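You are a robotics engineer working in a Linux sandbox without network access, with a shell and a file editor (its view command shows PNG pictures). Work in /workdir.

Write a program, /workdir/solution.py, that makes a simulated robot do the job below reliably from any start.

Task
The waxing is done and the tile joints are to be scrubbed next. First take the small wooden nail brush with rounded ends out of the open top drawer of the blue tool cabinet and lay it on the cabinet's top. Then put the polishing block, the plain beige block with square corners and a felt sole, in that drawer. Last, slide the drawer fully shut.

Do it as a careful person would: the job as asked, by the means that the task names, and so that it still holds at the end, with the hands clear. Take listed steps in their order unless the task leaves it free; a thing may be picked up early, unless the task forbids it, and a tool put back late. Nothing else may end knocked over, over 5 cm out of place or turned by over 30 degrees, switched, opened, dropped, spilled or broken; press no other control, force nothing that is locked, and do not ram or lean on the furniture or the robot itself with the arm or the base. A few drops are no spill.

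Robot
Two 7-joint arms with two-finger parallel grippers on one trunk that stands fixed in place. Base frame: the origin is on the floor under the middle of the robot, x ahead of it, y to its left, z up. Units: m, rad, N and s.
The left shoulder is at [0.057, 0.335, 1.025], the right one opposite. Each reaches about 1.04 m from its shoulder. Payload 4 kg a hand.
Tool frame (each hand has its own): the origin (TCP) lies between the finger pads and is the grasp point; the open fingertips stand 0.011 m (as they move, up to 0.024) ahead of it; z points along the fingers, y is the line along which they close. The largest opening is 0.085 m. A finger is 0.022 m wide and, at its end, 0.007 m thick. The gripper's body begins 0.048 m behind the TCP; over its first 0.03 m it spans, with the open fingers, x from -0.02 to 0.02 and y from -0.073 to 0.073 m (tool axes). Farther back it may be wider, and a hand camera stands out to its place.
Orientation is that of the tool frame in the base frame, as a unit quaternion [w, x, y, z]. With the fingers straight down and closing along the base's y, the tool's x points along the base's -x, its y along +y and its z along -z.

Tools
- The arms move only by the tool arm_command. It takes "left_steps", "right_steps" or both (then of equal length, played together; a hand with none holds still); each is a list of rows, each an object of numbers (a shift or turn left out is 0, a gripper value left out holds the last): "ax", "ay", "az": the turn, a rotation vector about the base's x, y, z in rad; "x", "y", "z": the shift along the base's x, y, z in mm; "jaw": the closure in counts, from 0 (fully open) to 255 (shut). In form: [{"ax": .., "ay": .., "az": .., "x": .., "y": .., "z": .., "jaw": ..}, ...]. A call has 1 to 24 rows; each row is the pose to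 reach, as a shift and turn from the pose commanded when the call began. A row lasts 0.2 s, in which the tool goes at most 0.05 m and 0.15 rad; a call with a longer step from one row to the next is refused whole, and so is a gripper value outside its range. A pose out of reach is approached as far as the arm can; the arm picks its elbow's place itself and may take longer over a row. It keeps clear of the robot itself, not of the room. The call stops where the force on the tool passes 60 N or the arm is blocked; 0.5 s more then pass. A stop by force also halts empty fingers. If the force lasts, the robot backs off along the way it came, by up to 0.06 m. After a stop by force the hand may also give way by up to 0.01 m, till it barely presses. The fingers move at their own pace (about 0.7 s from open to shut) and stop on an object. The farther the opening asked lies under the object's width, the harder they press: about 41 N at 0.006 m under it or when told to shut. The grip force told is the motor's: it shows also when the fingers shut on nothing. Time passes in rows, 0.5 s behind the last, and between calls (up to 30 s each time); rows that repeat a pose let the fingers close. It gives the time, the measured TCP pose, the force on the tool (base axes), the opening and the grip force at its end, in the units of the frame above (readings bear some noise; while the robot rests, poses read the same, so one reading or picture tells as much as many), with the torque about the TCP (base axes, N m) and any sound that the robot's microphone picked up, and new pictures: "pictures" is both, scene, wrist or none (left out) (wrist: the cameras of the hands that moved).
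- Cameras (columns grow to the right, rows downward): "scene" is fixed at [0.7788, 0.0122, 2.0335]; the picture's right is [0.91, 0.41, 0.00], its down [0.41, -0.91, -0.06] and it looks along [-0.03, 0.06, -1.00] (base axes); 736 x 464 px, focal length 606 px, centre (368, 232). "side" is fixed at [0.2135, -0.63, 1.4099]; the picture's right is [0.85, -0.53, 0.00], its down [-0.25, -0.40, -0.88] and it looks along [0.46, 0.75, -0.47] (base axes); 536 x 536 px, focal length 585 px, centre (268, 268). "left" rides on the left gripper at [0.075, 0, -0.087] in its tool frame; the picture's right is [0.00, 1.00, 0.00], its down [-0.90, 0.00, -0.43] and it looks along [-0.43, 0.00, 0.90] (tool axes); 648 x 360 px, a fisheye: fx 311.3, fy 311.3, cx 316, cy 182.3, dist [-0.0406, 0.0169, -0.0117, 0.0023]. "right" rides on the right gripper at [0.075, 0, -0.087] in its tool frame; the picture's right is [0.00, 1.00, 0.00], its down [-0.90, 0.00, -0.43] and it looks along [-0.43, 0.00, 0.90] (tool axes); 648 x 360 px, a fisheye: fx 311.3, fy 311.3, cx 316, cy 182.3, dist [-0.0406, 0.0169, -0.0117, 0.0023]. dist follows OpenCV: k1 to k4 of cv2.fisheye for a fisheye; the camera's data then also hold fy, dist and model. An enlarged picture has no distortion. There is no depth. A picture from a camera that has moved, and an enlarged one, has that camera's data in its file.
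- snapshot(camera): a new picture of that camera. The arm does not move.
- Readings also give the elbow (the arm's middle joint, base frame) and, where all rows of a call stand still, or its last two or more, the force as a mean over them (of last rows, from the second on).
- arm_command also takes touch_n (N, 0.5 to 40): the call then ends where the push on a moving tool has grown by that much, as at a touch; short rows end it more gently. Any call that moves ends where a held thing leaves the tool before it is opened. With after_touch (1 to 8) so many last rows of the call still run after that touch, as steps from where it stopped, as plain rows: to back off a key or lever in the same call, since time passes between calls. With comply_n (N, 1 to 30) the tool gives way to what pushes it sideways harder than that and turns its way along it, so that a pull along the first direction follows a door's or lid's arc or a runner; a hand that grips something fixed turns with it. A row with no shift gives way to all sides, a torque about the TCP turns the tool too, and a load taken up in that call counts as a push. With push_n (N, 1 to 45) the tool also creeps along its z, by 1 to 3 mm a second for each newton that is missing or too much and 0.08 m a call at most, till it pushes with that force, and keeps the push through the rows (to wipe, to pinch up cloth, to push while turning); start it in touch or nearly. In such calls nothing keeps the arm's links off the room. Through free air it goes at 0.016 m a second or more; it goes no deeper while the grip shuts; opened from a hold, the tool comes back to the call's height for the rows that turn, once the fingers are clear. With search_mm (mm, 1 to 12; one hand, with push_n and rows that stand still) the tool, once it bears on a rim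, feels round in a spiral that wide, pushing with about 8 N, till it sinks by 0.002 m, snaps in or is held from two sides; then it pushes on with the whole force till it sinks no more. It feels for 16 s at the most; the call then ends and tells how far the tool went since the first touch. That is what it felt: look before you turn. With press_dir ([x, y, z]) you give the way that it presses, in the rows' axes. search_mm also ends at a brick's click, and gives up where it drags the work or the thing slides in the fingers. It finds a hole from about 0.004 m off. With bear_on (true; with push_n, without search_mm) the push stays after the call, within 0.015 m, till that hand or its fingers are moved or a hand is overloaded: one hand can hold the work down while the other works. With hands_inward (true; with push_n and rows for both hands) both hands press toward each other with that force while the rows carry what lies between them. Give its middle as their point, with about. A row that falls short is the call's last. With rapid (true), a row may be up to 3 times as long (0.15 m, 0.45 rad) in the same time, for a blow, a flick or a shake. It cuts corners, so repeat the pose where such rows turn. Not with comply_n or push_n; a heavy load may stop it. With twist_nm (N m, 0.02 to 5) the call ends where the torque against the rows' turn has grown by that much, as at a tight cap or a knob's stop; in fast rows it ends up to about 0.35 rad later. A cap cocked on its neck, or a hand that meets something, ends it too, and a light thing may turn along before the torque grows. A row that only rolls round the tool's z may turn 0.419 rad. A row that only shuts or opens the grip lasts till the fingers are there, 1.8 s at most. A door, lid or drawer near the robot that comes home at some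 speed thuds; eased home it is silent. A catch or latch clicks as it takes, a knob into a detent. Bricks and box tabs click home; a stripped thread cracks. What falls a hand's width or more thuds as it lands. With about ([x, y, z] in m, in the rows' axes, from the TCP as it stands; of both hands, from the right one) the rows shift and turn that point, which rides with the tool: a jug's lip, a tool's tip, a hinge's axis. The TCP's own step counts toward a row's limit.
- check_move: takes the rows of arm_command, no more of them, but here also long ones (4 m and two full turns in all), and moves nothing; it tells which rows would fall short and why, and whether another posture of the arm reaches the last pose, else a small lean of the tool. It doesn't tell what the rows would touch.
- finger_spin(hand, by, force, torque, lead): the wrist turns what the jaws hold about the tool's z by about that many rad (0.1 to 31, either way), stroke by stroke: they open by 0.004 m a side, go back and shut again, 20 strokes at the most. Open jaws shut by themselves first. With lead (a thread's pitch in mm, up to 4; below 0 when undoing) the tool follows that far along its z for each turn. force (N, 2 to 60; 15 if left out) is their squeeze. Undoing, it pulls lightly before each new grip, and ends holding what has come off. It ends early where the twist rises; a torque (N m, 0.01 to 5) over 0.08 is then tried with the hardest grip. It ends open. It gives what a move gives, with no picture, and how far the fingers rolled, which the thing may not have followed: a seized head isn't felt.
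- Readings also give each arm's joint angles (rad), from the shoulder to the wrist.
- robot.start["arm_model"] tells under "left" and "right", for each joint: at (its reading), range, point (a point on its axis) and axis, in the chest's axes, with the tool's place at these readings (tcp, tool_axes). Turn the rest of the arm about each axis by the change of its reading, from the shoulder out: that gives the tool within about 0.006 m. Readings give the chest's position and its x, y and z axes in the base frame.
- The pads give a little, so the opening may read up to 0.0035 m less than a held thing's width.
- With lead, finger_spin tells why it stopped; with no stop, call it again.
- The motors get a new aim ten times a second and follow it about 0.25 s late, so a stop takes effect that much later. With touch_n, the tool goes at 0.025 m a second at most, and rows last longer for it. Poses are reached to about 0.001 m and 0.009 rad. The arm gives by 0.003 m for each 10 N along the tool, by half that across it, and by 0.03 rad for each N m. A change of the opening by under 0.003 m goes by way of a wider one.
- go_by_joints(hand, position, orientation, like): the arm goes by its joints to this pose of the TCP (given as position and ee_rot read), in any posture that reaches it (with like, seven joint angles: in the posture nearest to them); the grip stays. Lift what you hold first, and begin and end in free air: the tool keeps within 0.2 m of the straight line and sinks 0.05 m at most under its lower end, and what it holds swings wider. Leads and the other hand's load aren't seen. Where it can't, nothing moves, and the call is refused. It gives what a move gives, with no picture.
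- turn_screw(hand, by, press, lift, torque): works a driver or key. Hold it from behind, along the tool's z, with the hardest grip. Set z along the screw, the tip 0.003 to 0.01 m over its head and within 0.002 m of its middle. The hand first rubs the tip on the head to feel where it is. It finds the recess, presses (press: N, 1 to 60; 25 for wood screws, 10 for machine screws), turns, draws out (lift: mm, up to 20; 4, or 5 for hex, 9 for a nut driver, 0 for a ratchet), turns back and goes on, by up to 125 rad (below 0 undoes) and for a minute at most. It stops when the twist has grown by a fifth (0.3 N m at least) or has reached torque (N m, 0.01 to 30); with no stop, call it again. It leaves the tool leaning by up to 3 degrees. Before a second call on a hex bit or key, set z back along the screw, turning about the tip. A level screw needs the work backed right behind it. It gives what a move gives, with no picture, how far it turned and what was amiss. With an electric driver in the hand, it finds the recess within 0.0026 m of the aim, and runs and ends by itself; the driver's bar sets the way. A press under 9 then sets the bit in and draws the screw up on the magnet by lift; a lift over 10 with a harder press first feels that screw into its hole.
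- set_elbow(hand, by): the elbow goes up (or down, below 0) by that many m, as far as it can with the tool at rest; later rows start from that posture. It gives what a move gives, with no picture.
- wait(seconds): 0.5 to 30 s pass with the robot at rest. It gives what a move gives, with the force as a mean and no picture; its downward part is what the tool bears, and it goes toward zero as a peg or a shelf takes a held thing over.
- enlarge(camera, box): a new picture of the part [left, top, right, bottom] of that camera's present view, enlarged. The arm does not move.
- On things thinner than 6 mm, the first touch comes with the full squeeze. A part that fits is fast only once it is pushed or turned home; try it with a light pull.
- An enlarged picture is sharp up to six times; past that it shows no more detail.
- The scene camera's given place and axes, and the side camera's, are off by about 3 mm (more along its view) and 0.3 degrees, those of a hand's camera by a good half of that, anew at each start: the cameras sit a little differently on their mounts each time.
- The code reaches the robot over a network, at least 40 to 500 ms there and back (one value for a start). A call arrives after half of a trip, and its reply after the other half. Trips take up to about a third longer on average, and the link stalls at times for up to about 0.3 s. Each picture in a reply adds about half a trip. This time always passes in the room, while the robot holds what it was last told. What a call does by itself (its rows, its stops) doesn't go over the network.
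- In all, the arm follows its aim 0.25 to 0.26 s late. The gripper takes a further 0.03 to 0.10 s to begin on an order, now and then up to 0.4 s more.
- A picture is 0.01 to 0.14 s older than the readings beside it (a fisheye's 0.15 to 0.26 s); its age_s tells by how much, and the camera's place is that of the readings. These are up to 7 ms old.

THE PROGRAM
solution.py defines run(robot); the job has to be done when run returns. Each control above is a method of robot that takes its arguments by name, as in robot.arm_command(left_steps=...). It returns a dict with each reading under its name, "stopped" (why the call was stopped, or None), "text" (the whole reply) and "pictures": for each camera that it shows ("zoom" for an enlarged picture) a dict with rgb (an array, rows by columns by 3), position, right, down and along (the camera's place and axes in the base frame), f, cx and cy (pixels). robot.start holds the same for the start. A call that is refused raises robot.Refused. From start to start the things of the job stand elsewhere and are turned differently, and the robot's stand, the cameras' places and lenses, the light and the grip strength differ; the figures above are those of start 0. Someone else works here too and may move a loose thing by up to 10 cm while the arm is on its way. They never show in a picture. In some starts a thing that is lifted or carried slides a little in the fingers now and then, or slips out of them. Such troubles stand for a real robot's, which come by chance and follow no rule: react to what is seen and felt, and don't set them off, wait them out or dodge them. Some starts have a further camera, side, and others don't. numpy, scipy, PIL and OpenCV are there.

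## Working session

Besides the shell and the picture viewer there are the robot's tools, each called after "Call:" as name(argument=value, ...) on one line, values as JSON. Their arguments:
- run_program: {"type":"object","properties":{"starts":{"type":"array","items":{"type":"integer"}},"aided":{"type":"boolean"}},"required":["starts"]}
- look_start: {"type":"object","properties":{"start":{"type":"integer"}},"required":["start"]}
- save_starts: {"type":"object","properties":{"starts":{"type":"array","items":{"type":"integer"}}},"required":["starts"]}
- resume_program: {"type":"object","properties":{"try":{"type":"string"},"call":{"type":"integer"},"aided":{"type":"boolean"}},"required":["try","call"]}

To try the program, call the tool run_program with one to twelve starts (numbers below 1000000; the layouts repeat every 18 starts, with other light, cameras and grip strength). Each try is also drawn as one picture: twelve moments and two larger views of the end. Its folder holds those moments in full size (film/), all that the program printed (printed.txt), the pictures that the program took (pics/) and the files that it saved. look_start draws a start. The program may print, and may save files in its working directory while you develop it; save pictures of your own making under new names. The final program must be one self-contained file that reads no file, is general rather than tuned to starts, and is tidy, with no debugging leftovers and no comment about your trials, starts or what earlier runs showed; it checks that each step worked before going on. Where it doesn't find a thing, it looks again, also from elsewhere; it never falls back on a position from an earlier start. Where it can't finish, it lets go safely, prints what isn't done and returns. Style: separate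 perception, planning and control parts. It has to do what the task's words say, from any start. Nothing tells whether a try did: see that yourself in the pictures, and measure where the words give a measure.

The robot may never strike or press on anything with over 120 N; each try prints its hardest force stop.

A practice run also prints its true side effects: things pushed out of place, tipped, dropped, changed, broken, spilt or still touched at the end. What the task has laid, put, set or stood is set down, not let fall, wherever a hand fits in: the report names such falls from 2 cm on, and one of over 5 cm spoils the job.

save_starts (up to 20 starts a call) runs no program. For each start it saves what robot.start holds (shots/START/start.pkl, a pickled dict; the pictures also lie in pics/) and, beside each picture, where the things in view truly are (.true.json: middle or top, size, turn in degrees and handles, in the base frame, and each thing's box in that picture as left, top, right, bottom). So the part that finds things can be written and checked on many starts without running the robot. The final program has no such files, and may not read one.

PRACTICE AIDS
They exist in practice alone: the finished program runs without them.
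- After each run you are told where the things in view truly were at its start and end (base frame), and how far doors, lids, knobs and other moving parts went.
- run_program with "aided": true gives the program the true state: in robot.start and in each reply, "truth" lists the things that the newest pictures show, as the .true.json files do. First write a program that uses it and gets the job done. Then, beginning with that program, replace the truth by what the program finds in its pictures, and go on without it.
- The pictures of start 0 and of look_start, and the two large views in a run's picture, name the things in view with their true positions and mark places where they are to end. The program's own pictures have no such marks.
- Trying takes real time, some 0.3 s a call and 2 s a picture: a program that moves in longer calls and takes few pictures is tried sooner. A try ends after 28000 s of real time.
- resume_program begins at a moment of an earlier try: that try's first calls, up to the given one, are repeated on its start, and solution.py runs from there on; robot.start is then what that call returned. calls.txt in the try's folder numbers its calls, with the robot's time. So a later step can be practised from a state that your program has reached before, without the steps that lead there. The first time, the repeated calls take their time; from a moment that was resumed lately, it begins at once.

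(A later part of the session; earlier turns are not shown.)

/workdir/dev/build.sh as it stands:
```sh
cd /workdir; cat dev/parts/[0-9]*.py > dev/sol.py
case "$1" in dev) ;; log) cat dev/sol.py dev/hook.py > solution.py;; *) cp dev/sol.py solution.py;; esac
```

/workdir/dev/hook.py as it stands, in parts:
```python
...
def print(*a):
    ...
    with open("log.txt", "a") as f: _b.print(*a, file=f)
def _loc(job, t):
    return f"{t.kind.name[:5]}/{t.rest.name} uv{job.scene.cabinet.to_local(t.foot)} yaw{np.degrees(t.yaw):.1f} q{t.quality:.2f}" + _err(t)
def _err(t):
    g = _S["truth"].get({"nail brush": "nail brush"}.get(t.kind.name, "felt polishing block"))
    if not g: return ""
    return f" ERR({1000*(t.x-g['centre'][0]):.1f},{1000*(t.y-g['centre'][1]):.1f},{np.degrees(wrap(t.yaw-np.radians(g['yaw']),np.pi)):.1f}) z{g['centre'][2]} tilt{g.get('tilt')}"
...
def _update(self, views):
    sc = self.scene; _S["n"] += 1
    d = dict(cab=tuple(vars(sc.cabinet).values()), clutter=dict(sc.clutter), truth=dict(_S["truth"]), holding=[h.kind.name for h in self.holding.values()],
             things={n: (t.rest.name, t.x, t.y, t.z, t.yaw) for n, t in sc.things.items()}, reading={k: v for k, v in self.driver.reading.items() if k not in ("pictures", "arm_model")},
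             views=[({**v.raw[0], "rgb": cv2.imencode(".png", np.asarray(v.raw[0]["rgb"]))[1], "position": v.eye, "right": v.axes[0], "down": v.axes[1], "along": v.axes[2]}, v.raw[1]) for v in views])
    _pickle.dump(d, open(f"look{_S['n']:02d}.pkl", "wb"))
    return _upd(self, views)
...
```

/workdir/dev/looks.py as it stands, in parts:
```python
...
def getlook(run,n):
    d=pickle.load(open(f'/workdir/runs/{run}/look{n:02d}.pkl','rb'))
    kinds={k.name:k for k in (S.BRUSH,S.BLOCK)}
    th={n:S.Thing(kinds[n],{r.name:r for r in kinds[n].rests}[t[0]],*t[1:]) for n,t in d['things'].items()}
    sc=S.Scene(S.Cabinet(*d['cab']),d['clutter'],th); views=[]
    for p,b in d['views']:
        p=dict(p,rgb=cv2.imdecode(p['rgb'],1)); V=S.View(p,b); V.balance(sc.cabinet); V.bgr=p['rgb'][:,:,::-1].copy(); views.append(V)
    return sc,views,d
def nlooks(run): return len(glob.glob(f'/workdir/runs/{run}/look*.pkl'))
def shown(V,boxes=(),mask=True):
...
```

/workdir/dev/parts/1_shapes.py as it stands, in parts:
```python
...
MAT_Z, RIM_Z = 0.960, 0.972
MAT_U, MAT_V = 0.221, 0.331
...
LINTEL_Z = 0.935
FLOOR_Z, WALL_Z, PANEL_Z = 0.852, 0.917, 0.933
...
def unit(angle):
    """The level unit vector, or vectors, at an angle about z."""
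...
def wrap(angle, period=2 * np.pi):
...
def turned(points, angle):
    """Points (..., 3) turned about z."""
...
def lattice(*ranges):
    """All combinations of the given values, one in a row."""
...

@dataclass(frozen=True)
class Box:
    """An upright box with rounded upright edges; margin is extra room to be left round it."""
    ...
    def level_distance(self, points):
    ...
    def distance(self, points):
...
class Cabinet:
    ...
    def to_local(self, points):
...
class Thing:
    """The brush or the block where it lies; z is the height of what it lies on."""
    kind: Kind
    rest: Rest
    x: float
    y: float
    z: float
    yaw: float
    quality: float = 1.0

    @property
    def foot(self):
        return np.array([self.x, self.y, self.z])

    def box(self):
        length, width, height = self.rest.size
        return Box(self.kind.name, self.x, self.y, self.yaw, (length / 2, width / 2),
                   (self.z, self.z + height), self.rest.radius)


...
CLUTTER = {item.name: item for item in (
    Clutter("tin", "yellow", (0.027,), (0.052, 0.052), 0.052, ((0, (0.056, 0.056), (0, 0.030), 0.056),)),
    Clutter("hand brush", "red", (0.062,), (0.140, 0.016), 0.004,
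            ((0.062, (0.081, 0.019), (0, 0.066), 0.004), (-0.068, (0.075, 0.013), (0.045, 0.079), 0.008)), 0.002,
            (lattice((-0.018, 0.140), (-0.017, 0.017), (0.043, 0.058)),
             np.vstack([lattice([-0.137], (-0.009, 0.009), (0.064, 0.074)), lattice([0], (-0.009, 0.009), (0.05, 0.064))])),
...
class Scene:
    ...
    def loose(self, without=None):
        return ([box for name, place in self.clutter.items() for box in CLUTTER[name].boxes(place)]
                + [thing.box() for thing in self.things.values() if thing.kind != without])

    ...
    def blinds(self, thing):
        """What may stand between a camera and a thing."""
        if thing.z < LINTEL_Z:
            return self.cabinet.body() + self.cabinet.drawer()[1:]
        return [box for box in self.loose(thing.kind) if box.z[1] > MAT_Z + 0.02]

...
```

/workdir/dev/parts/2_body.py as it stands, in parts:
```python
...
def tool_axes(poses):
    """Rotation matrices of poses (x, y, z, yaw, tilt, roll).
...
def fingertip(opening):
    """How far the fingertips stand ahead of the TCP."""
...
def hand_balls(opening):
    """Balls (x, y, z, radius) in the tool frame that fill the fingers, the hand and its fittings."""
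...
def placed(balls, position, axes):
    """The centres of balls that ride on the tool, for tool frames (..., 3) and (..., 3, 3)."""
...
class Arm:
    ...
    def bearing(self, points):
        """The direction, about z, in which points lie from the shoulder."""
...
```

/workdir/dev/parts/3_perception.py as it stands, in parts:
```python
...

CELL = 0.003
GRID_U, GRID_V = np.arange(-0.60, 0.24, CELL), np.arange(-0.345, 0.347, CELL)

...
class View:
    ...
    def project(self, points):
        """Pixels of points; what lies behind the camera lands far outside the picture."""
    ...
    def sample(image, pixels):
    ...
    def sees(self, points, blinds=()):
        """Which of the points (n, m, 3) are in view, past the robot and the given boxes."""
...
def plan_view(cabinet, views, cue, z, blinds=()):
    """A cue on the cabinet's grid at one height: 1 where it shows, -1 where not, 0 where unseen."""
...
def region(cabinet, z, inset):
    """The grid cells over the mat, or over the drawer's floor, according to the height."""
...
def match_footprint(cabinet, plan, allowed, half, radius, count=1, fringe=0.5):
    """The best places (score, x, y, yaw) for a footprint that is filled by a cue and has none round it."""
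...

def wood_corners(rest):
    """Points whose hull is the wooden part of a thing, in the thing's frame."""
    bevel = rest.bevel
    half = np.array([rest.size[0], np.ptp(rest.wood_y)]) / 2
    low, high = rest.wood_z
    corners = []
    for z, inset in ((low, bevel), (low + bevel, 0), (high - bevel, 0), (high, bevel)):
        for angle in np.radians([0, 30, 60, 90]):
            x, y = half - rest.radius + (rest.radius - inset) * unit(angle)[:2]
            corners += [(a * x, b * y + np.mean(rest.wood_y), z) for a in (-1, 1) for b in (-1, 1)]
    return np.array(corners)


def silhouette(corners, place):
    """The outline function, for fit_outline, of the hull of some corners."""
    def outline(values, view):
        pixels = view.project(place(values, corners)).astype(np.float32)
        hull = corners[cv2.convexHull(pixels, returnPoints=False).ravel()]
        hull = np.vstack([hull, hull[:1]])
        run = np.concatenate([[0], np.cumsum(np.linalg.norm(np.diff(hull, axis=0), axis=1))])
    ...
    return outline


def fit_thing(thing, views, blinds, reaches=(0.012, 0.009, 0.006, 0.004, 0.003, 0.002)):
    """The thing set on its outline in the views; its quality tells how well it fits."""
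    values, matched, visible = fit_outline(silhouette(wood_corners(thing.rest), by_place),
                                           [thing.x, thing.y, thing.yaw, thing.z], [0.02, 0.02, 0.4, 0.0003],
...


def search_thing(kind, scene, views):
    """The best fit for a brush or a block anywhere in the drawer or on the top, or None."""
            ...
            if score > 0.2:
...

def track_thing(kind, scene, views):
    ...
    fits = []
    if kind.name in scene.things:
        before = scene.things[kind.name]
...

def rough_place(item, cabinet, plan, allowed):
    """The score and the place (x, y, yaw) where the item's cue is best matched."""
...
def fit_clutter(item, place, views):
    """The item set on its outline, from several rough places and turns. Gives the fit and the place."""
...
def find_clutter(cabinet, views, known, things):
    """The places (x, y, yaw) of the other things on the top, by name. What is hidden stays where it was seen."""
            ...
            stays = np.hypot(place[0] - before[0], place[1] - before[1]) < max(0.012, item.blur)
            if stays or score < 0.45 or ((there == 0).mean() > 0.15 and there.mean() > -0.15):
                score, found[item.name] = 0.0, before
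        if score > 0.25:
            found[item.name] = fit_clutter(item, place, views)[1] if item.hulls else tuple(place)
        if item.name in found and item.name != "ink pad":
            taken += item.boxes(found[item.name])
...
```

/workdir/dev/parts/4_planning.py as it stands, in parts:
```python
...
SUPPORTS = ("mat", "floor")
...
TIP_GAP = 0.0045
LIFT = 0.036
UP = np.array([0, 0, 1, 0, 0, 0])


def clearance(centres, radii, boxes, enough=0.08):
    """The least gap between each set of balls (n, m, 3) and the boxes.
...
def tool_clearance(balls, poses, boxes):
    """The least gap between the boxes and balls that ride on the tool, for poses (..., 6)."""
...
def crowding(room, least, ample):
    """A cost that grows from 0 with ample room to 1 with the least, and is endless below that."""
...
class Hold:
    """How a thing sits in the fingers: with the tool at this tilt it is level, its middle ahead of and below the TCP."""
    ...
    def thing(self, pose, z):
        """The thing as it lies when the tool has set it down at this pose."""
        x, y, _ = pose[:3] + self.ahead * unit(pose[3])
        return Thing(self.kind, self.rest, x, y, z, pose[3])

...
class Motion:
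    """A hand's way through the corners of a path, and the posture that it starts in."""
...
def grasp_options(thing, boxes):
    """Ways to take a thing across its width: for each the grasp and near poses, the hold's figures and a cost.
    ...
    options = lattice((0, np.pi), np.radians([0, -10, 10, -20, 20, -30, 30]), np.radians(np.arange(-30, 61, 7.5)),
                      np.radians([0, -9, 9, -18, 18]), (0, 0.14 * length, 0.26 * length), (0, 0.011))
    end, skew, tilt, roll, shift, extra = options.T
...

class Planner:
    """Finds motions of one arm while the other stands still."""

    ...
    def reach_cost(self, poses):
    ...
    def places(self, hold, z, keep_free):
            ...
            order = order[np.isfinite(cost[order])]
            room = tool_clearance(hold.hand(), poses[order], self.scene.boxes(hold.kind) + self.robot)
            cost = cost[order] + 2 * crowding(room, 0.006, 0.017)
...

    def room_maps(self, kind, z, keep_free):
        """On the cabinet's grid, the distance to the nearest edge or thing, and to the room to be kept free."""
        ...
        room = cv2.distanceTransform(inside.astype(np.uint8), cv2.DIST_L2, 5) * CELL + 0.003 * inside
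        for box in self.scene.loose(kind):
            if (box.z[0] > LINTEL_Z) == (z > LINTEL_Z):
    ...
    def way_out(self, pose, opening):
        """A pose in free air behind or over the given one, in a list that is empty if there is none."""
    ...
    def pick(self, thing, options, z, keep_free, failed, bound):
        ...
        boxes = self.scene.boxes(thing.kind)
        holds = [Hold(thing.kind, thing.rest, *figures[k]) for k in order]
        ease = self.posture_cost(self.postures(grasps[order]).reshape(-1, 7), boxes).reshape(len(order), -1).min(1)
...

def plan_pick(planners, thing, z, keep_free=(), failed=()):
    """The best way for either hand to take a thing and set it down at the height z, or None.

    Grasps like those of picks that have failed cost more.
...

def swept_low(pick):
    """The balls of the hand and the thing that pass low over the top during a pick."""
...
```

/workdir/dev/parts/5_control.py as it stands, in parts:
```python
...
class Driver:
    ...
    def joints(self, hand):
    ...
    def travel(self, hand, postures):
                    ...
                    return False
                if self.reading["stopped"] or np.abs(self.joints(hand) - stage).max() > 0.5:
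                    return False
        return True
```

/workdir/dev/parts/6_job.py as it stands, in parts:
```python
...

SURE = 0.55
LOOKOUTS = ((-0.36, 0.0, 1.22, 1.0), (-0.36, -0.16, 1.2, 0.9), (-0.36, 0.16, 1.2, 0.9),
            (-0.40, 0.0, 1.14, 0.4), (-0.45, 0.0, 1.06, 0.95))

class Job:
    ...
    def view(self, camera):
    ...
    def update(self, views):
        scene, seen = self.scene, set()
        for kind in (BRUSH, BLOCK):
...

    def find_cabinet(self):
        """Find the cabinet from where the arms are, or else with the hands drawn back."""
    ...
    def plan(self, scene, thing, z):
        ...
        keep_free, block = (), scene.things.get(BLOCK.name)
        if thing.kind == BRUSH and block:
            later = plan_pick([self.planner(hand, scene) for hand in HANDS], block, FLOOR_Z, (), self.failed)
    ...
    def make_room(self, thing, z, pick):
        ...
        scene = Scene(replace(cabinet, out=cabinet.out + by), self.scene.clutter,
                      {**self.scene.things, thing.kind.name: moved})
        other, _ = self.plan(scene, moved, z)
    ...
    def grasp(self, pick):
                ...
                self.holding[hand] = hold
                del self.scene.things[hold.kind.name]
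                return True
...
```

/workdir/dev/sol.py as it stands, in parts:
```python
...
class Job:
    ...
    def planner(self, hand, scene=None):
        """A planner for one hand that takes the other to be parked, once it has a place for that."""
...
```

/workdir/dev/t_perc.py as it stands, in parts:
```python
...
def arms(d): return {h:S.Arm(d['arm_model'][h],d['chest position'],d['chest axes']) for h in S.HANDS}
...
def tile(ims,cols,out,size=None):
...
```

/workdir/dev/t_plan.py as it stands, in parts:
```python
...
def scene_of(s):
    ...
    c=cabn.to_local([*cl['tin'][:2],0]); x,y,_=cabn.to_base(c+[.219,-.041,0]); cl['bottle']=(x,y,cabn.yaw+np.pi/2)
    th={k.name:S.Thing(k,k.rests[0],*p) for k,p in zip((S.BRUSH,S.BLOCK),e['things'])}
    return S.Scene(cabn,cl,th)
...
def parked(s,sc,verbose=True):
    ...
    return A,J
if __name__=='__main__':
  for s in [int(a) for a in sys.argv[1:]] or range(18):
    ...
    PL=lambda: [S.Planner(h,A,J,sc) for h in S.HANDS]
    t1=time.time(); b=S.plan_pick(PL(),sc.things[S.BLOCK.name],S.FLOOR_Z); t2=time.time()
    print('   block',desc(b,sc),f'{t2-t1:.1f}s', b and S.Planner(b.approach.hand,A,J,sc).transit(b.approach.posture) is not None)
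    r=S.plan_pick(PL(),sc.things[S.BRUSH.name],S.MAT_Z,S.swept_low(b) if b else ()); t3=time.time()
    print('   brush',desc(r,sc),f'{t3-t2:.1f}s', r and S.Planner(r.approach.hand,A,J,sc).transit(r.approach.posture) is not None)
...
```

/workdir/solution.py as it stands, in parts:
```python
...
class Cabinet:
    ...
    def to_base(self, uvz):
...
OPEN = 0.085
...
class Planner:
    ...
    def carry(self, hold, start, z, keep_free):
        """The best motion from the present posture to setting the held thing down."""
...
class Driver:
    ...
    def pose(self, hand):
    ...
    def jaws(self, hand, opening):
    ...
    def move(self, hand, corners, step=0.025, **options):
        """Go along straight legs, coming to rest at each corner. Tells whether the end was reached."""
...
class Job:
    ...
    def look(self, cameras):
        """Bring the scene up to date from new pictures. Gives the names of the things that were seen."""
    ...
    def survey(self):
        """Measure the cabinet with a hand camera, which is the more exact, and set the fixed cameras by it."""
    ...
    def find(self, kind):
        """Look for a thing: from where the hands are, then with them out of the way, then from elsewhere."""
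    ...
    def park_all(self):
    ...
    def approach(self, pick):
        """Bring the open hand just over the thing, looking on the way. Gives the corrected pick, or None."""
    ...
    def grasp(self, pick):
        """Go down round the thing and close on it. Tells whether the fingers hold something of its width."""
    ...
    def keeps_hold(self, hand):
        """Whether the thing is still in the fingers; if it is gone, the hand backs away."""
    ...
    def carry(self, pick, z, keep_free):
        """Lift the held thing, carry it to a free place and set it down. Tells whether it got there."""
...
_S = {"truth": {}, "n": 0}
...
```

View /workdir/dev/m0.png

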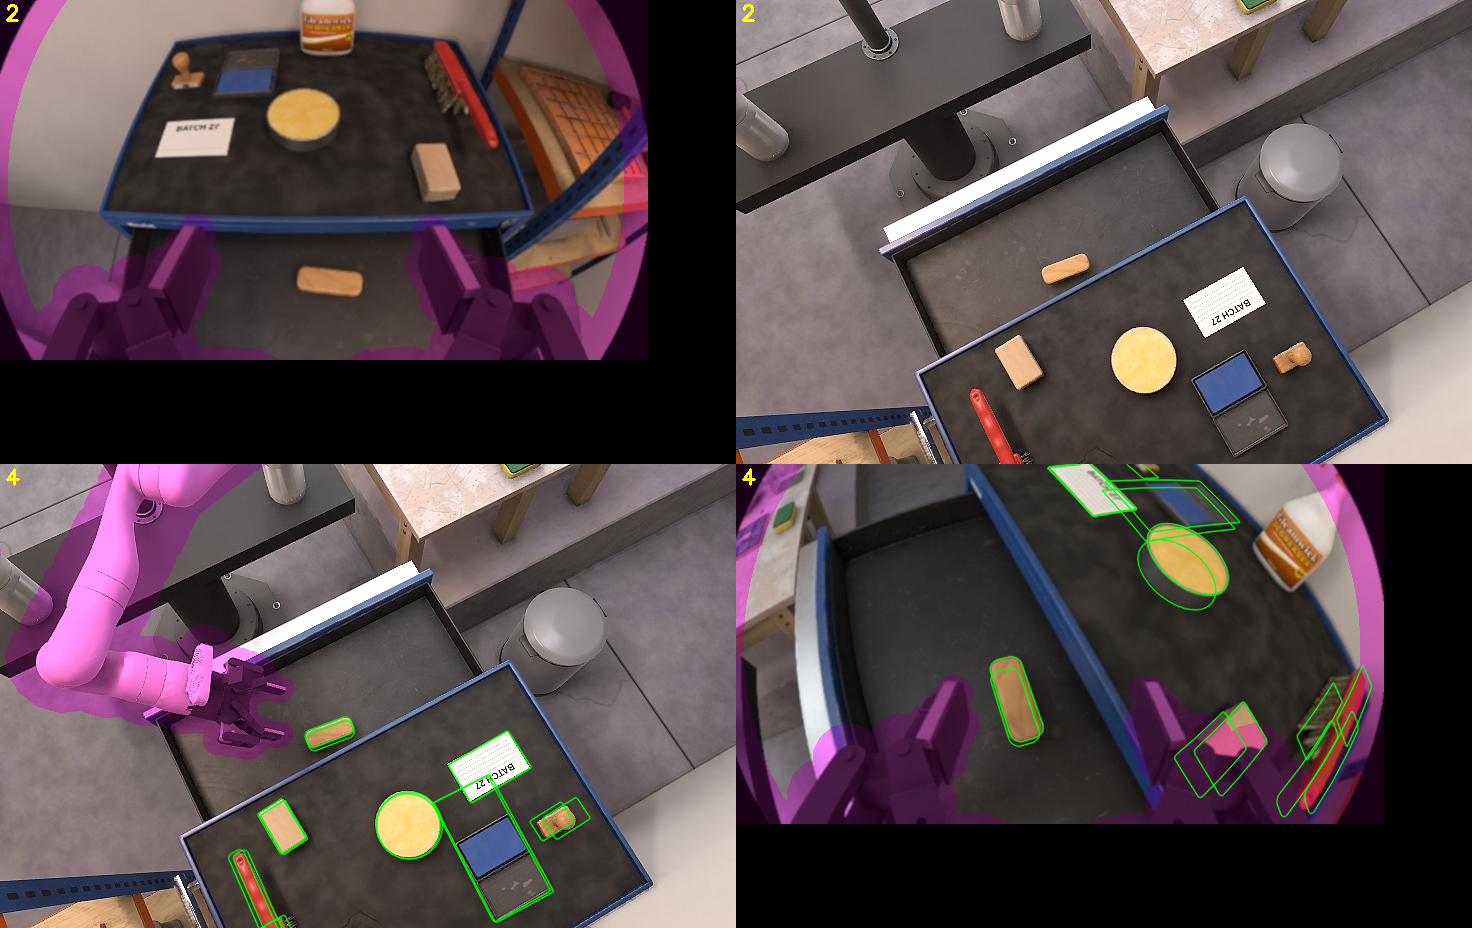

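```bash
cd /workdir; cp -r dev/parts dev/parts_v1; python - <<'E'
import re
p='dev/parts/1_shapes.py'; s=open(p).read()
a=s.index('@dataclass(frozen=True)\nclass Rest:'); b=s.index('@dataclass(frozen=True)\nclass Clutter:')
s=s[:a]+'''@dataclass(frozen=True, eq=False)
class Rest:
    """One way in which the brush or the block can lie.

    It has a size and a corner radius seen from above. wood and sole are the corners of its
    body and of its bristles or felt, from the middle of its footprint; wood is the longer way.
    """
    name: str
    upright: bool
    size: tuple
    radius: float
    wood: np.ndarray
    sole: np.ndarray


def rests(name, size, sole_height, sole_inset, radius, bevel, turns):
    """The rests of a rounded wooden body on a sole, for turns (degrees) about its length and its width."""
    half = np.array(size[:2]) / 2
    wood = []
    for z, inset in ((sole_height, bevel), (sole_height + bevel, 0), (size[2] - bevel, 0), (size[2], bevel)):
        for angle in np.radians([0, 30, 60, 90]):
            x, y = half - radius + (radius - inset) * unit(angle)[:2]
            wood += [(a * x, b * y, z) for a in (-1, 1) for b in (-1, 1)]
    sole = lattice((-1, 1), (-1, 1), (0, 1)) * [*(half - sole_inset), sole_height]
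    found = []
    for roll, pitch in turns:
        turn, square = (Rotation.from_euler("xyz", [angle, pitch, pitch], degrees=True)
                        for angle in (roll, 90 * round(roll / 90)))
        corners = turn.apply(np.vstack([wood, sole]))
        corners -= [*(corners.min(0) + corners.max(0))[:2] / 2, corners[:, 2].min()]
        found.append(Rest(name, roll == pitch == 0, tuple(np.abs(square.apply(size)).round(4).tolist()),
                          radius if roll % 180 == pitch == 0 else bevel, corners[:len(wood)], corners[len(wood):]))
    return found


BRUSH, BLOCK = "nail brush", "polishing block"
RESTS = {BRUSH: rests(BRUSH, (0.095, 0.036, 0.034), 0.015, 0.004, 0.012, 0.005,
                      ((0, 0), (90, 0), (77, 0), (180, 0))),
         BLOCK: rests(BLOCK, (0.080, 0.050, 0.032), 0.006, 0.001, 0.004, 0.004,
                      ((0, 0), (90, 0), (180, 0), (0, 90)))}


@dataclass(frozen=True)
class Thing:
    """The brush or the block where it lies; z is the height of what it lies on."""
    rest: Rest
    x: float
    y: float
    z: float
    yaw: float
    quality: float = 1.0

    @property
    def name(self):
        return self.rest.name

    @property
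    def foot(self):
        return np.array([self.x, self.y, self.z])

    def box(self):
        length, width, height = self.rest.size
        return Box(self.name, self.x, self.y, self.yaw, (length / 2, width / 2),
                   (self.z, self.z + height), self.rest.radius)


'''+s[b:]
s=s.replace("if thing.kind != without","if thing.name != without").replace("self.loose(thing.kind)","self.loose(thing.name)")
open(p,'w').write(s)

p='dev/parts/4_planning.py'; s=open(p).read()
s=s.replace("    kind: Kind\n    rest: Rest\n","    rest: Rest\n")
s=s.replace('''    @property
    def width(self):''','''    @property
    def name(self):
        return self.rest.name

    @property
    def width(self):''')
s=s.replace("Thing(self.kind, self.rest,","Thing(self.rest,").replace("Hold(thing.kind, thing.rest,","Hold(thing.rest,")
s=s.replace("hold.kind","hold.name").replace("thing.kind","thing.name").replace("def room_maps(self, kind,","def room_maps(self, name,").replace("self.scene.loose(kind)","self.scene.loose(name)")
s=s.replace("(0, 0.14 * length, 0.26 * length), (0, 0.011))","(0, 0.14 * length, 0.26 * length), (0, height / 3))")
open(p,'w').write(s)
E
cat > dev/t_mc.py <<'E'
from t_plan import *
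import multiprocessing as mp
def case(k):
    rng=np.random.default_rng(k); s=k%18; sc=scene_of(s); name=(S.BLOCK,S.BRUSH)[(k//18)%2]; th=sc.things[name]
    for _ in range(200):
        d=rng.uniform(.05,.1)*S.unit(rng.uniform(0,7)); t=replace(th,x=th.x+d[0],y=th.y+d[1])
        pts=t.foot+S.turned(S.lattice(np.linspace(-.5,.5,9),np.linspace(-.5,.5,5),[.5])*t.rest.size,t.yaw); l=sc.cabinet.to_local(pts)
        if t.z>.9: ok=(abs(l[:,0])<.218).all() and (abs(l[:,1])<.328).all()
        else: ok=(l[:,0]>-.458).all() and (l[:,0]<-.23).all() and (abs(l[:,1])<.297).all()
        if ok and all(b.level_distance(pts).min()>.003 for b in sc.loose(name) if (b.z[0]>.9)==(t.z>.9) and b.name not in('ink pad',)) : break
    sc.things[name]=t
    return s,sc,t
def one(k):
    s,sc,t=case(k); A,J=parked(s,sc,False); t0=time.time()
    p=S.plan_pick([S.Planner(h,A,J,sc) for h in S.HANDS],t,S.FLOOR_Z if t.name==S.BLOCK else S.MAT_Z)
    return k,s,t.name[:4],np.round(sc.cabinet.to_local(t.foot)[:2],3).tolist(),round(np.degrees(S.wrap(t.yaw-sc.cabinet.yaw,np.pi))),p.cost if p else np.inf,time.time()-t0
if __name__=='__main__':
    R=mp.Pool(2).map(one,range(int(sys.argv[1])))
    for r in R:
        if r[5]>6: print(r)
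    for n in('poli','nail'):
        c=np.array([r[5] for r in R if r[2]==n]); print(n,len(c),'none',np.isinf(c).sum(),'>5',(c>5).sum(),'>3',(c>3).sum())
    print(np.mean([r[6] for r in R]),max(r[6] for r in R))
E
sed -i 's/th={k.name:S.Thing(k,k.rests\[0\],\*p)/th={k:S.Thing(S.RESTS[k][0],*p)/; s/S.BLOCK.name/S.BLOCK/g; s/S.BRUSH.name/S.BRUSH/g' dev/t_plan.py
sh dev/build.sh dev; export OMP_NUM_THREADS=1; time python dev/t_mc.py 180
```

```text
(5, 5, 'poli', [0.005, -0.025], 52, inf, 0.4194796085357666)
(7, 7, 'poli', [-0.055, -0.166], 51, np.float64(6.051039080444681), 0.859398365020752)
(15, 15, 'poli', [0.018, -0.19], 5, inf, 0.3252553939819336)
(37, 1, 'poli', [-0.004, -0.162], 64, inf, 0.5977981090545654)
(41, 5, 'poli', [-0.025, -0.174], 52, inf, 0.49009132385253906)
(49, 13, 'poli', [-0.132, -0.011], -75, inf, 0.6329710483551025)
(52, 16, 'poli', [0.073, -0.159], -70, inf, 0.4122636318206787)
(84, 12, 'poli', [0.007, -0.169], -84, inf, 0.6466796398162842)
(87, 15, 'poli', [-0.091, -0.128], 5, inf, 0.6026239395141602)
(109, 1, 'poli', [0.056, -0.14], 64, inf, 0.5428712368011475)
(120, 12, 'poli', [0.005, -0.135], -84, inf, 0.517653226852417)
(123, 15, 'poli', [0.035, -0.193], 5, inf, 0.34422898292541504)
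(124, 16, 'poli', [0.076, -0.138], -70, inf, 0.387484073638916)
(138, 12, 'nail', [-0.26, 0.054], -80, np.float64(6.917901266224228), 0.7206017971038818)
(155, 11, 'poli', [0.01, -0.192], 3, inf, 0.35749149322509766)
(158, 14, 'poli', [0.092, -0.154], 3, np.float64(6.5048685569327676), 0.8707547187805176)
poli 90 none 13 >5 19 >3 34
nail 90 none 0 >5 1 >3 3
1.8887849357393054 6.924221038818359
real	3m2.089s
user	5m34.082s
sys	0m7.606s
```

```bash
cd /workdir; python - <<'E'
p='dev/parts/4_planning.py'; s=open(p).read()
s=s.replace('''class Planner:
''','''def shoves(thing, boxes):
    """Level pushes on a thing's edge that leave it clear of the boxes.

    For each the point that is pushed, the direction, and the thing after each further SHOVE.
    """
    length, width, height = thing.rest.size
    edges = [((share * length, side * width / 2, 0), -side * np.pi / 2)
             for side in (-1, 1) for share in (-0.36, 0, 0.36)]
    edges += [((length / 2, 0, 0), np.pi), ((-length / 2, 0, 0), 0.0)]
    body = lattice(np.linspace(-0.5, 0.5, 7), (-0.5, 0, 0.5), (0.3, 0.9)) * [length - 0.003, width - 0.003, height]
    boxes = [box for box in boxes if box.name not in SUPPORTS]

    def room(foot, yaw):
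        return clearance((foot + turned(body, yaw))[None], np.zeros(len(body)), boxes)[0]

    least = min(0.004, room(thing.foot, thing.yaw) - 0.002)
    for (point, inward), slant in itertools.product(edges, (0, -0.55, 0.55)):
        heading, foot, yaw, results = thing.yaw + inward + slant, thing.foot, thing.yaw, []
        step = unit(heading) * SHOVE / 4
        for count in range(1, 13):
            lever = turned(point, yaw)
            spin = np.cross(lever, step)[2] / (lever @ lever + 0.07 * (length ** 2 + width ** 2))
            foot, yaw = foot + step - np.cross([0, 0, spin], lever), yaw + spin
            if room(foot, yaw) < least or abs(wrap(heading - yaw - inward)) > 0.9:
                break
            if count % 4 == 0:
                results.append(replace(thing, x=foot[0], y=foot[1], yaw=yaw))
        if results:
            yield thing.foot + turned(point, thing.yaw), heading, results


class Planner:
''')
s=s.replace('''LIFT = 0.036
''','''LIFT = 0.036
SHOVE = 0.018
''')
s=s.replace('''

def plan_pick(''','''
    def nudge(self, thing, point, heading, length):
        """The motion that pushes a point of a thing's edge that far with the shut fingers."""
        balls, boxes = hand_balls(0.0), self.scene.boxes(thing.name)
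        turn, tilt = lattice(np.radians([0, -25, 25, -50, 50, -85, 85, -125, 125]), np.radians([0, 20, 40, 50, 60])).T
        poses = np.column_stack([np.zeros((len(turn), 3)), self.arm.bearing(point) + turn, tilt, np.zeros(len(turn))])
        axes, forward = tool_axes(poses), np.append(unit(heading), np.zeros(3))
        poses[:, :3] = point - (fingertip(0.0) - 0.003) * axes[..., 2] * [1, 1, 0]
        poses[:, 2] += 0.005 - (placed(balls, np.zeros(3), axes)[..., 2] - balls[:, 3]).min(1)
        starts = poses - np.arange(0.012, 0.031, 0.003)[:, None, None] * forward
        gaps = tool_clearance(balls, starts, [thing.box()])
        first = (gaps > 0.006).argmax(0), np.arange(len(poses))
        start, gap = starts[first], gaps[first]
        over, end = start + (thing.rest.size[2] + 0.012) * UP, start + (gap + length)[:, None] * forward
        paths = np.stack([over, start, end], 1)
        way = np.concatenate([np.linspace(over, start, 4), np.linspace(start, end, 4)])
        cost = (2 * crowding(tool_clearance(balls, way, boxes + self.robot).min(0), 0.003, 0.016)
                + self.reach_cost(paths).max(1) + 0.3 * np.abs(turn) + np.where(gap > 0.006, 0, np.inf))
        for k in np.argsort(cost)[:4]:
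            standoff = self.way_out(over[k], 0.0) if np.isfinite(cost[k]) else []
            if standoff:
                motion = self.motion([*standoff, *paths[k]], boxes)
                if np.isfinite(motion.cost):
                    return replace(motion, cost=motion.cost + cost[k])
        return Motion(self.hand, self.joints, None, np.inf)


def plan_pick(''')
s=s.replace('''def swept_low(''','''def plan_nudge(planners, thing, z):
    """The best push that makes a thing easier to take. Gives its motion, or None, and the cost of the pick after it."""
    boxes, found = planners[0].scene.boxes(thing.name), []
    for point, heading, results in shoves(thing, boxes):
        for count, result in enumerate(results, 1):
            motion = min((planner.nudge(thing, point, heading, count * SHOVE) for planner in planners),
                         key=lambda each: each.cost)
            if not np.isfinite(motion.cost):
                break
            grasps, _, _, cost = grasp_options(result, boxes)
            ease = min((cost + planner.reach_cost(grasps)).min(initial=np.inf) for planner in planners)
            found.append((ease + 0.5 * motion.cost + 0.1 * count, motion, result))
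    best, best_cost = None, np.inf
    for rough, motion, result in sorted(found, key=lambda each: each[0])[:6]:
        pick = plan_pick(planners, result, z) if rough < best_cost else None
        if pick and pick.cost + 0.5 * motion.cost < best_cost:
            best, best_cost = motion, pick.cost + 0.5 * motion.cost
    return best, best_cost


def swept_low(''')
open(p,'w').write(s)
E
cat > dev/t_nudge.py <<'E'
from t_mc import *
def one(k):
    s,sc,t=case(k); A,J=parked(s,sc,False); t0=time.time()
    PL=[S.Planner(h,A,J,sc) for h in S.HANDS]
    m,c=S.plan_nudge(PL,t,S.FLOOR_Z if t.name==S.BLOCK else S.MAT_Z)
    d='' if m is None else f'{m.hand} mc{m.cost:.1f} yaw{np.degrees(m.path[-1,3]):.0f} t{np.degrees(m.path[-1,4]):.0f} from{S.turned(m.path[-2,:3]-t.foot,-t.yaw)*1000} by{S.turned(m.path[-1,:3]-m.path[-2,:3],-t.yaw)*1000}'
    return f'{k} {s} {t.name[:4]} xy{t.foot[:2]} {np.degrees(S.wrap(t.yaw,np.pi)):.0f} c{c:.1f} {d} {time.time()-t0:.0f}s'
if __name__=='__main__':
    for r in mp.Pool(2).imap(one,[int(a) for a in sys.argv[1:]]): print(r)
E
sh dev/build.sh dev; export OMP_NUM_THREADS=1; time python dev/t_nudge.py 5 7 15 37 41 49 52 84 87 109 120 123 124 138 155 158
```

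```text
5 5 poli xy[0.92 0.08] 52 cinf  1s
7 7 poli xy[ 0.91 -0.07] 51 c2.7 left mc0.6 yaw-27 t60 from[-61.75  18.29  25.73] by[62.03 -0.    0.  ] 20s
15 15 poli xy[0.8 0.6] 50 c5.9 left mc0.2 yaw-7 t40 from[65.48 -0.63 29.66] by[-22.43 -13.75   0.  ] 4s
37 1 poli xy[ 0.91 -0.01] 64 c4.0 left mc0.1 yaw-24 t60 from[-29.48  58.66  25.73] by[  0.   -43.86   0.  ] 15s
41 5 poli xy[ 0.89 -0.07] 52 cinf  7s
49 13 poli xy[0.79 0.14] -75 c1.5 right mc0.0 yaw31 t50 from[ 62.46 -15.9   27.98] by[-62.56   0.     0.  ] 8s
52 16 poli xy[ 0.99 -0.01] -70 cinf  5s
84 12 poli xy[ 0.97 -0.02] -84 c6.4 left mc0.0 yaw-22 t60 from[-18.14 -56.85  25.73] by[13.11 21.38  0.  ] 7s
87 15 poli xy[0.67 0.56] 50 c1.2 left mc0.2 yaw44 t20 from[65.33 -0.81 31.06] by[-61.08  -0.     0.  ] 7s
109 1 poli xy[0.97 0.01] 64 c5.6 left mc0.2 yaw-18 t60 from[16.69 58.82 25.73] by[ 13.52 -22.04   0.  ] 17s
120 12 poli xy[0.97 0.02] -84 c3.6 left mc0.0 yaw-22 t60 from[ 10.76 -56.9   25.73] by[13.11 21.39  0.  ] 14s
123 15 poli xy[0.81 0.61] 50 cinf  2s
124 16 poli xy[0.99 0.01] -70 cinf  3s
138 12 nail xy[0.71 0.2 ] -80 c2.0 right mc0.3 yaw38 t50 from[-42.06  50.53  27.98] by[  0.   -44.73   0.  ] 31s
155 11 poli xy[ 0.93 -0.04] 3 c8.4 left mc2.0 yaw-50 t50 from[-65.37   3.72  27.98] by[20.61 12.63  0.  ] 3s
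158 14 poli xy[ 1.01 -0.05] 3 c7.6 left mc0.6 yaw-23 t60 from[72.09  1.14 25.73] by[-21.42 -13.13   0.  ] 7s
real	1m26.283s
user	2m19.778s
sys	0m9.658s
```

```bash
cd /workdir; python - <<'E'
p='dev/parts/3_perception.py'; s=open(p).read()
a=s.index('def wood_corners(rest):'); b=s.index('def silhouette(')
s=s[:a]+s[b:]
s=s.replace("silhouette(wood_corners(thing.rest), by_place)","silhouette(thing.rest.wood, by_place)")
a=s.index('def search_thing('); b=s.index('def rough_place(')
s=s[:a]+'''def sole_light(thing, views):
    """How light the views are where the thing's sole is."""
    sole = thing.rest.sole
    points = thing.foot + turned((sole.mean(0) + np.linspace(0.1, 0.7, 6)[:, None, None] * (sole - sole.mean(0))), thing.yaw)
    return sum((view.sample(view.cues["light"], view.project(points)) * view.sees(points)).sum() for view in views)


def search_thing(rest, scene, views):
    """Fits of a thing that lies in the given way, anywhere in the drawer or on the top."""
    cabinet, low, high = scene.cabinet, rest.wood.min(0), rest.wood.max(0)
    middle = (low + high) / 2 * [1, 1, 0]
    for z in (FLOOR_Z, MAT_Z):
        blinds = scene.blinds(Thing(rest, 0, 0, z, 0))
        plan = plan_view(cabinet, views, "wood", z + high[2], blinds if z < LINTEL_Z else ())
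        for score, x, y, yaw in match_footprint(cabinet, plan, region(cabinet, z, 0.006), (high - low)[:2] / 2,
                                                rest.radius, 3):
            if score > 0.2:
                sides = [Thing(rest, *([x, y, z] - turned(middle, side)), side) for side in (yaw, yaw + np.pi)]
                yield fit_thing(max(sides, key=lambda thing: sole_light(thing, views)), views, blinds)


def find_things(names, scene, views):
    """The best fits, by name, of those of the named things that are in view. No two claim the same place."""
    found = {}

    def free(thing):
        others = [other.box() for other in found.values()]
        others += CLUTTER["stamp"].boxes(scene.clutter["stamp"]) if "stamp" in scene.clutter else []
        return all(box.distance(thing.foot + [0, 0, 0.01]) > 0.004 for box in others)

    fits = [fit_thing(thing, views, scene.blinds(thing)) for thing in scene.things.values() if thing.name in names]
    for upright, enough in ((None, 0.8), (True, 0.85), (False, SURE)):
        fits += [fit for name in names if name not in found for rest in RESTS[name] if rest.upright == upright
                 for fit in search_thing(rest, scene, views)]
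        for fit in sorted(fits, key=lambda thing: -thing.quality - 0.06 * thing.rest.upright):
            if fit.quality > enough and fit.name not in found and free(fit):
                found[fit.name] = fit
    return found


'''+s[b:]
s=s.replace("CELL = 0.003\n","SURE = 0.55\nCELL = 0.003\n")
s=s.replace('''            if stays or score < 0.45 or ((there == 0).mean() > 0.15 and there.mean() > -0.15):
                score, found[item.name] = 0.0, before
        if score > 0.25:
            found[item.name] = fit_clutter(item, place, views)[1] if item.hulls else tuple(place)
''','''            if stays or score < 0.45 or there.mean() > (-0.15 if (there == 0).mean() > 0.15 else 0.55):
                score, found[item.name] = 0.0, before
        if score > 0.25:
            place = fit_clutter(item, place, views)[1] if item.hulls else tuple(place)
            if (np.abs(cabinet.to_local([*place[:2], 0])[:2]) < [MAT_U - 0.01, MAT_V - 0.01]).all():
                found[item.name] = place
''')
open(p,'w').write(s)

p='dev/parts/5_control.py'; s=open(p).read()
s=s.replace('''                if self.reading["stopped"] or np.abs(self.joints(hand) - stage).max() > 0.5:
                    return False
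''','''                points = arm.forward(np.array([self.joints(hand), stage]))[2]
                if (self.reading["stopped"] or np.linalg.norm(points[0] - points[1], axis=1).max() > 0.06
                        or np.abs(self.joints(hand) - stage)[3:].max() > 0.6):
                    return False
''')
open(p,'w').write(s)

p='dev/parts/6_job.py'; s=open(p).read()
s=s.replace("SURE = 0.55\n","")
s=s.replace("((-0.36, 0.0, 1.22, 1.0),","((-0.36, 0.0, 1.22, 1.12),")
a=s.index("        scene, seen = self.scene, set()"); b=s.index("    def find_cabinet(")
s=s[:a]+'''        scene, held = self.scene, [hold.name for hold in self.holding.values()]
        seen = find_things([name for name in RESTS if name not in held], scene, views)
        scene.things.update(seen)
        scene.clutter = find_clutter(scene.cabinet, views, scene.clutter, scene.things.values())
        return seen

'''+s[b:]
s=s.replace("thing.kind.name","thing.name").replace("hold.kind.name","hold.name").replace("kind.name","name").replace("BLOCK.name","BLOCK").replace("thing.kind == BRUSH","thing.name == BRUSH")
import re
s=re.sub(r"\bkind\b","name",s)
open(p,'w').write(s)
p='dev/hook.py'; s=open(p).read()
s=s.replace('{t.kind.name[:5]}/{t.rest.name} uv{job.scene.cabinet.to_local(t.foot)}','{t.name[0].upper()}{_ri(t)} {job.scene.cabinet.to_local(t.foot)}').replace("t.kind.name","t.name").replace("h.kind.name","h.name").replace("(t.rest.name, t.x","(_ri(t), t.x")
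s=s.replace("def _loc(","def _ri(t): return RESTS[t.name].index(t.rest)\ndef _loc(")
s=s.replace(""" z{g['centre'][2]} tilt{g.get('tilt')}\"""","""\" + (f" z{g['centre'][2]} tilt{g.get('tilt')}" if g.get('tilt') else "")""")
open(p,'w').write(s)
p='dev/looks.py'; s=open(p).read()
s=s.replace("    kinds={k.name:k for k in (S.BRUSH,S.BLOCK)}\n","").replace("S.Thing(kinds[n],{r.name:r for r in kinds[n].rests}[t[0]],*t[1:])","S.Thing(S.RESTS[n][0 if isinstance(t[0],str) else t[0]],*t[1:])")
open(p,'w').write(s)
E
grep -n "kind" dev/parts/*.py; sh dev/build.sh dev
cat > dev/t_looks.py <<'E'
from looks import *
import multiprocessing as mp
TN={S.BRUSH:'nail brush',S.BLOCK:'felt polishing block'}
def one(a):
    run,n=a; sc,views,d=getlook(run,n); t=time.time(); names=[k for k in S.RESTS if k not in d['holding']]
    f=S.find_things(names,sc,views); out=[]
    for k in names:
        g=d['truth'].get(TN[k]); th=f.get(k)
        if not g: continue
        if th is None: out.append((k,None,g)); continue
        e=(1000*(th.x-g['centre'][0]),1000*(th.y-g['centre'][1]),np.degrees(S.wrap(th.yaw-np.radians(g['yaw']),np.pi)))
        out.append((k,(S.RESTS[k].index(th.rest),th.quality,*e),g))
    return run,n,len(views),out,time.time()-t
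if __name__=='__main__':
    runs=[os.path.basename(p) for a in sys.argv[1:] for p in sorted(glob.glob('/workdir/runs/'+a))]
    jobs=[(r,n) for r in runs for n in range(1,nlooks(r)+1)]; N=0;T=[]
    for run,n,nv,out,t in mp.Pool(2).imap(one,jobs):
        T.append(t)
        for k,r,g in out:
            N+=1
            if r is None or g['tilt']>5 or r[0]!=0 or np.hypot(r[2],r[3])>8 or abs(r[4])>5:
                print(run,n,nv,k[:4],'tilt',g['tilt'],'z',g['centre'][2],'none' if r is None else 'r%d q%.2f (%.1f %.1f %.1f)'%r)
    print(N,np.mean(T),max(T))
E
export OMP_NUM_THREADS=1; python dev/t_looks.py '009_*'
```

```text
009_start1 7 2 nail tilt 77 z 0.869 r2 q1.00 (-2.0 -2.1 0.2)
009_start1 8 2 nail tilt 77 z 0.869 r1 q0.76 (-16.5 -0.1 0.2)
009_start2 7 2 nail tilt 90 z 0.87 none
009_start2 8 2 nail tilt 90 z 0.87 r2 q0.61 (101.1 -11.5 77.7)
009_start2 9 1 nail tilt 90 z 0.87 none
009_start2 10 1 nail tilt 90 z 0.87 none
009_start5 1 1 poli tilt 0 z 0.976 r0 q0.73 (4.1 -8.8 5.5)
009_start5 4 2 poli tilt 0 z 0.976 r0 q0.70 (-1.3 -3.0 5.4)
009_start5 5 2 poli tilt 0 z 0.976 r0 q0.71 (-1.4 -2.9 5.5)
009_start5 6 2 poli tilt 0 z 0.976 r0 q0.70 (-1.5 -2.8 5.4)
009_start5 7 2 poli tilt 0 z 0.976 r0 q0.79 (-0.5 -1.1 5.7)
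009_start5 8 2 poli tilt 0 z 0.976 r0 q0.80 (-0.4 -0.7 5.7)
009_start6 1 1 nail tilt 0 z 0.869 r0 q1.00 (6.1 9.5 1.1)
009_start7 9 2 poli tilt 0 z 0.976 r2 q0.93 (4.1 0.5 0.9)
009_start8 10 2 poli tilt 0 z 0.976 r2 q0.82 (-3.6 -4.0 1.4)
009_start9 1 1 nail tilt 0 z 0.869 r0 q1.00 (-7.7 2.3 0.1)
179 0.5216301913113938 2.028754711151123
```

```bash
cd /workdir; cat > dev/probe_drop.py <<'E'


# ---- dev probe: drop things on purpose to collect odd rests ----
def _true_thing(job, name):
    g = _S["truth"]["nail brush" if name == BRUSH else "felt polishing block"]
    t = g["tilt"]; z = FLOOR_Z if g["centre"][2] < 0.93 else MAT_Z; h = 2 * (g["centre"][2] - z)
    k = 0 if t < 30 else (3 if name == BRUSH else 2) if t > 150 else 3 if (name == BLOCK and h > 0.07) else 1
    return Thing(RESTS[name][k], *g["centre"][:2], z, np.radians(g["yaw"]))
_upd2 = Job.update
def _update2(self, views):
    seen = _upd2(self, views)
    for name in RESTS:
        if any(h.name == name for h in self.holding.values()): continue
        t = _true_thing(self, name)
        if name not in seen or np.linalg.norm(seen[name].foot - t.foot) > 0.006 or seen[name].rest.size != t.rest.size:
            print("   TRUTH USED", _loc(self, t)); seen[name] = self.scene.things[name] = t
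    return seen
Job.update = _update2
def run(robot):
    job = Job(robot); rng = np.random.default_rng(int(1000 * robot.start["left_position"][0]) + SEED); d = job.driver
    job.find_cabinet(); job.park_all(); job.survey()
    for name in ORDER:
        try:
            thing = job.find(name)
            pick, _ = job.plan(job.scene, thing, FLOOR_Z)
            if pick is None: continue
            pick = job.approach(pick)
            if not (pick and job.grasp(pick)): continue
            hand = pick.approach.hand
            d.move(hand, pick.carry[:2], 0.02)
            if not job.keeps_hold(hand): continue
            p = d.pose(hand); p[2] = max(p[2], 1.03); d.move(hand, [p])
            cab = job.scene.cabinet
            p[:2] = cab.to_base([-0.36, 0.11 if hand == "left" else -0.13, 0])[:2]; p[3] = d.arms[hand].bearing(p); d.move(hand, [p])
            p[4] = -0.9 if pick.hold.tilt > 0.3 else 1.1; p[5] = rng.choice([0, 0.6, -0.6]); p[2] = 1.0; d.move(hand, [p])
            d.jaws(hand, OPEN); del job.holding[hand]
            p[2] += 0.06; p[4:] = 0.3, 0; d.move(hand, [p]); job.way_back.pop(hand, None)
            job.look(["scene", hand])
        except Trouble as e:
            print("Not fin", e)
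    job.park_all(); job.look(job.corrections)
SEED = 0
ORDER = [BRUSH] * 5 + [BLOCK] * 6
E
sh dev/build.sh log; cat dev/probe_drop.py >> solution.py
cat > dev/crop.py <<'E'
from looks import *
TN={'n':('nail brush',S.BRUSH),'p':('felt polishing block',S.BLOCK)}
ims=[]
for a in sys.argv[1:]:
    run,n,k=a.split(':'); run=os.path.basename(glob.glob('/workdir/runs/'+run)[0])
    sc,views,d=getlook(run,int(n)); g=d['truth'][TN[k[0]][0]]; th=S.find_things([x for x in S.RESTS if x not in d['holding']],sc,views).get(TN[k[0]][1])
    c=np.array(g['centre']) if len(k)==1 else th.foot
    for V in views:
        p=V.project(c); r=int(0.075*V.focal[0]/np.linalg.norm(V.eye-c))
        if not (0<p[0]<V.bgr.shape[1] and 0<p[1]<V.bgr.shape[0]): continue
        im=shown(V); im=cv2.resize(cv2.getRectSubPix(im,(2*r,2*r),(float(p[0]),float(p[1]))),(240,240),interpolation=cv2.INTER_CUBIC)
        if th:
            for pts,col in((th.rest.wood,(0,255,0)),(th.rest.sole,(255,128,0))):
                px=(V.project(th.foot+S.turned(pts,th.yaw))-p)*120/r+119.5
                for q in S.cv2.convexHull(px.astype(np.float32))[:,0]: cv2.circle(im,(int(q[0]),int(q[1])),1,col,-1)
        cv2.putText(im,f'{run[-2:]}-{n} t{g["tilt"]} '+(f'r{S.RESTS[th.name].index(th.rest)} {th.quality:.2f}' if th else ''),(3,15),0,.5,(0,255,255),1); ims.append(im)
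tile(ims,6,'dev/m0.png')
E
python dev/crop.py 009_start1:8:n 009_start2:8:nf 009_start5:1:p 009_start5:4:p 009_start7:9:p 009_start8:10:p
```

```text
(no output)
```

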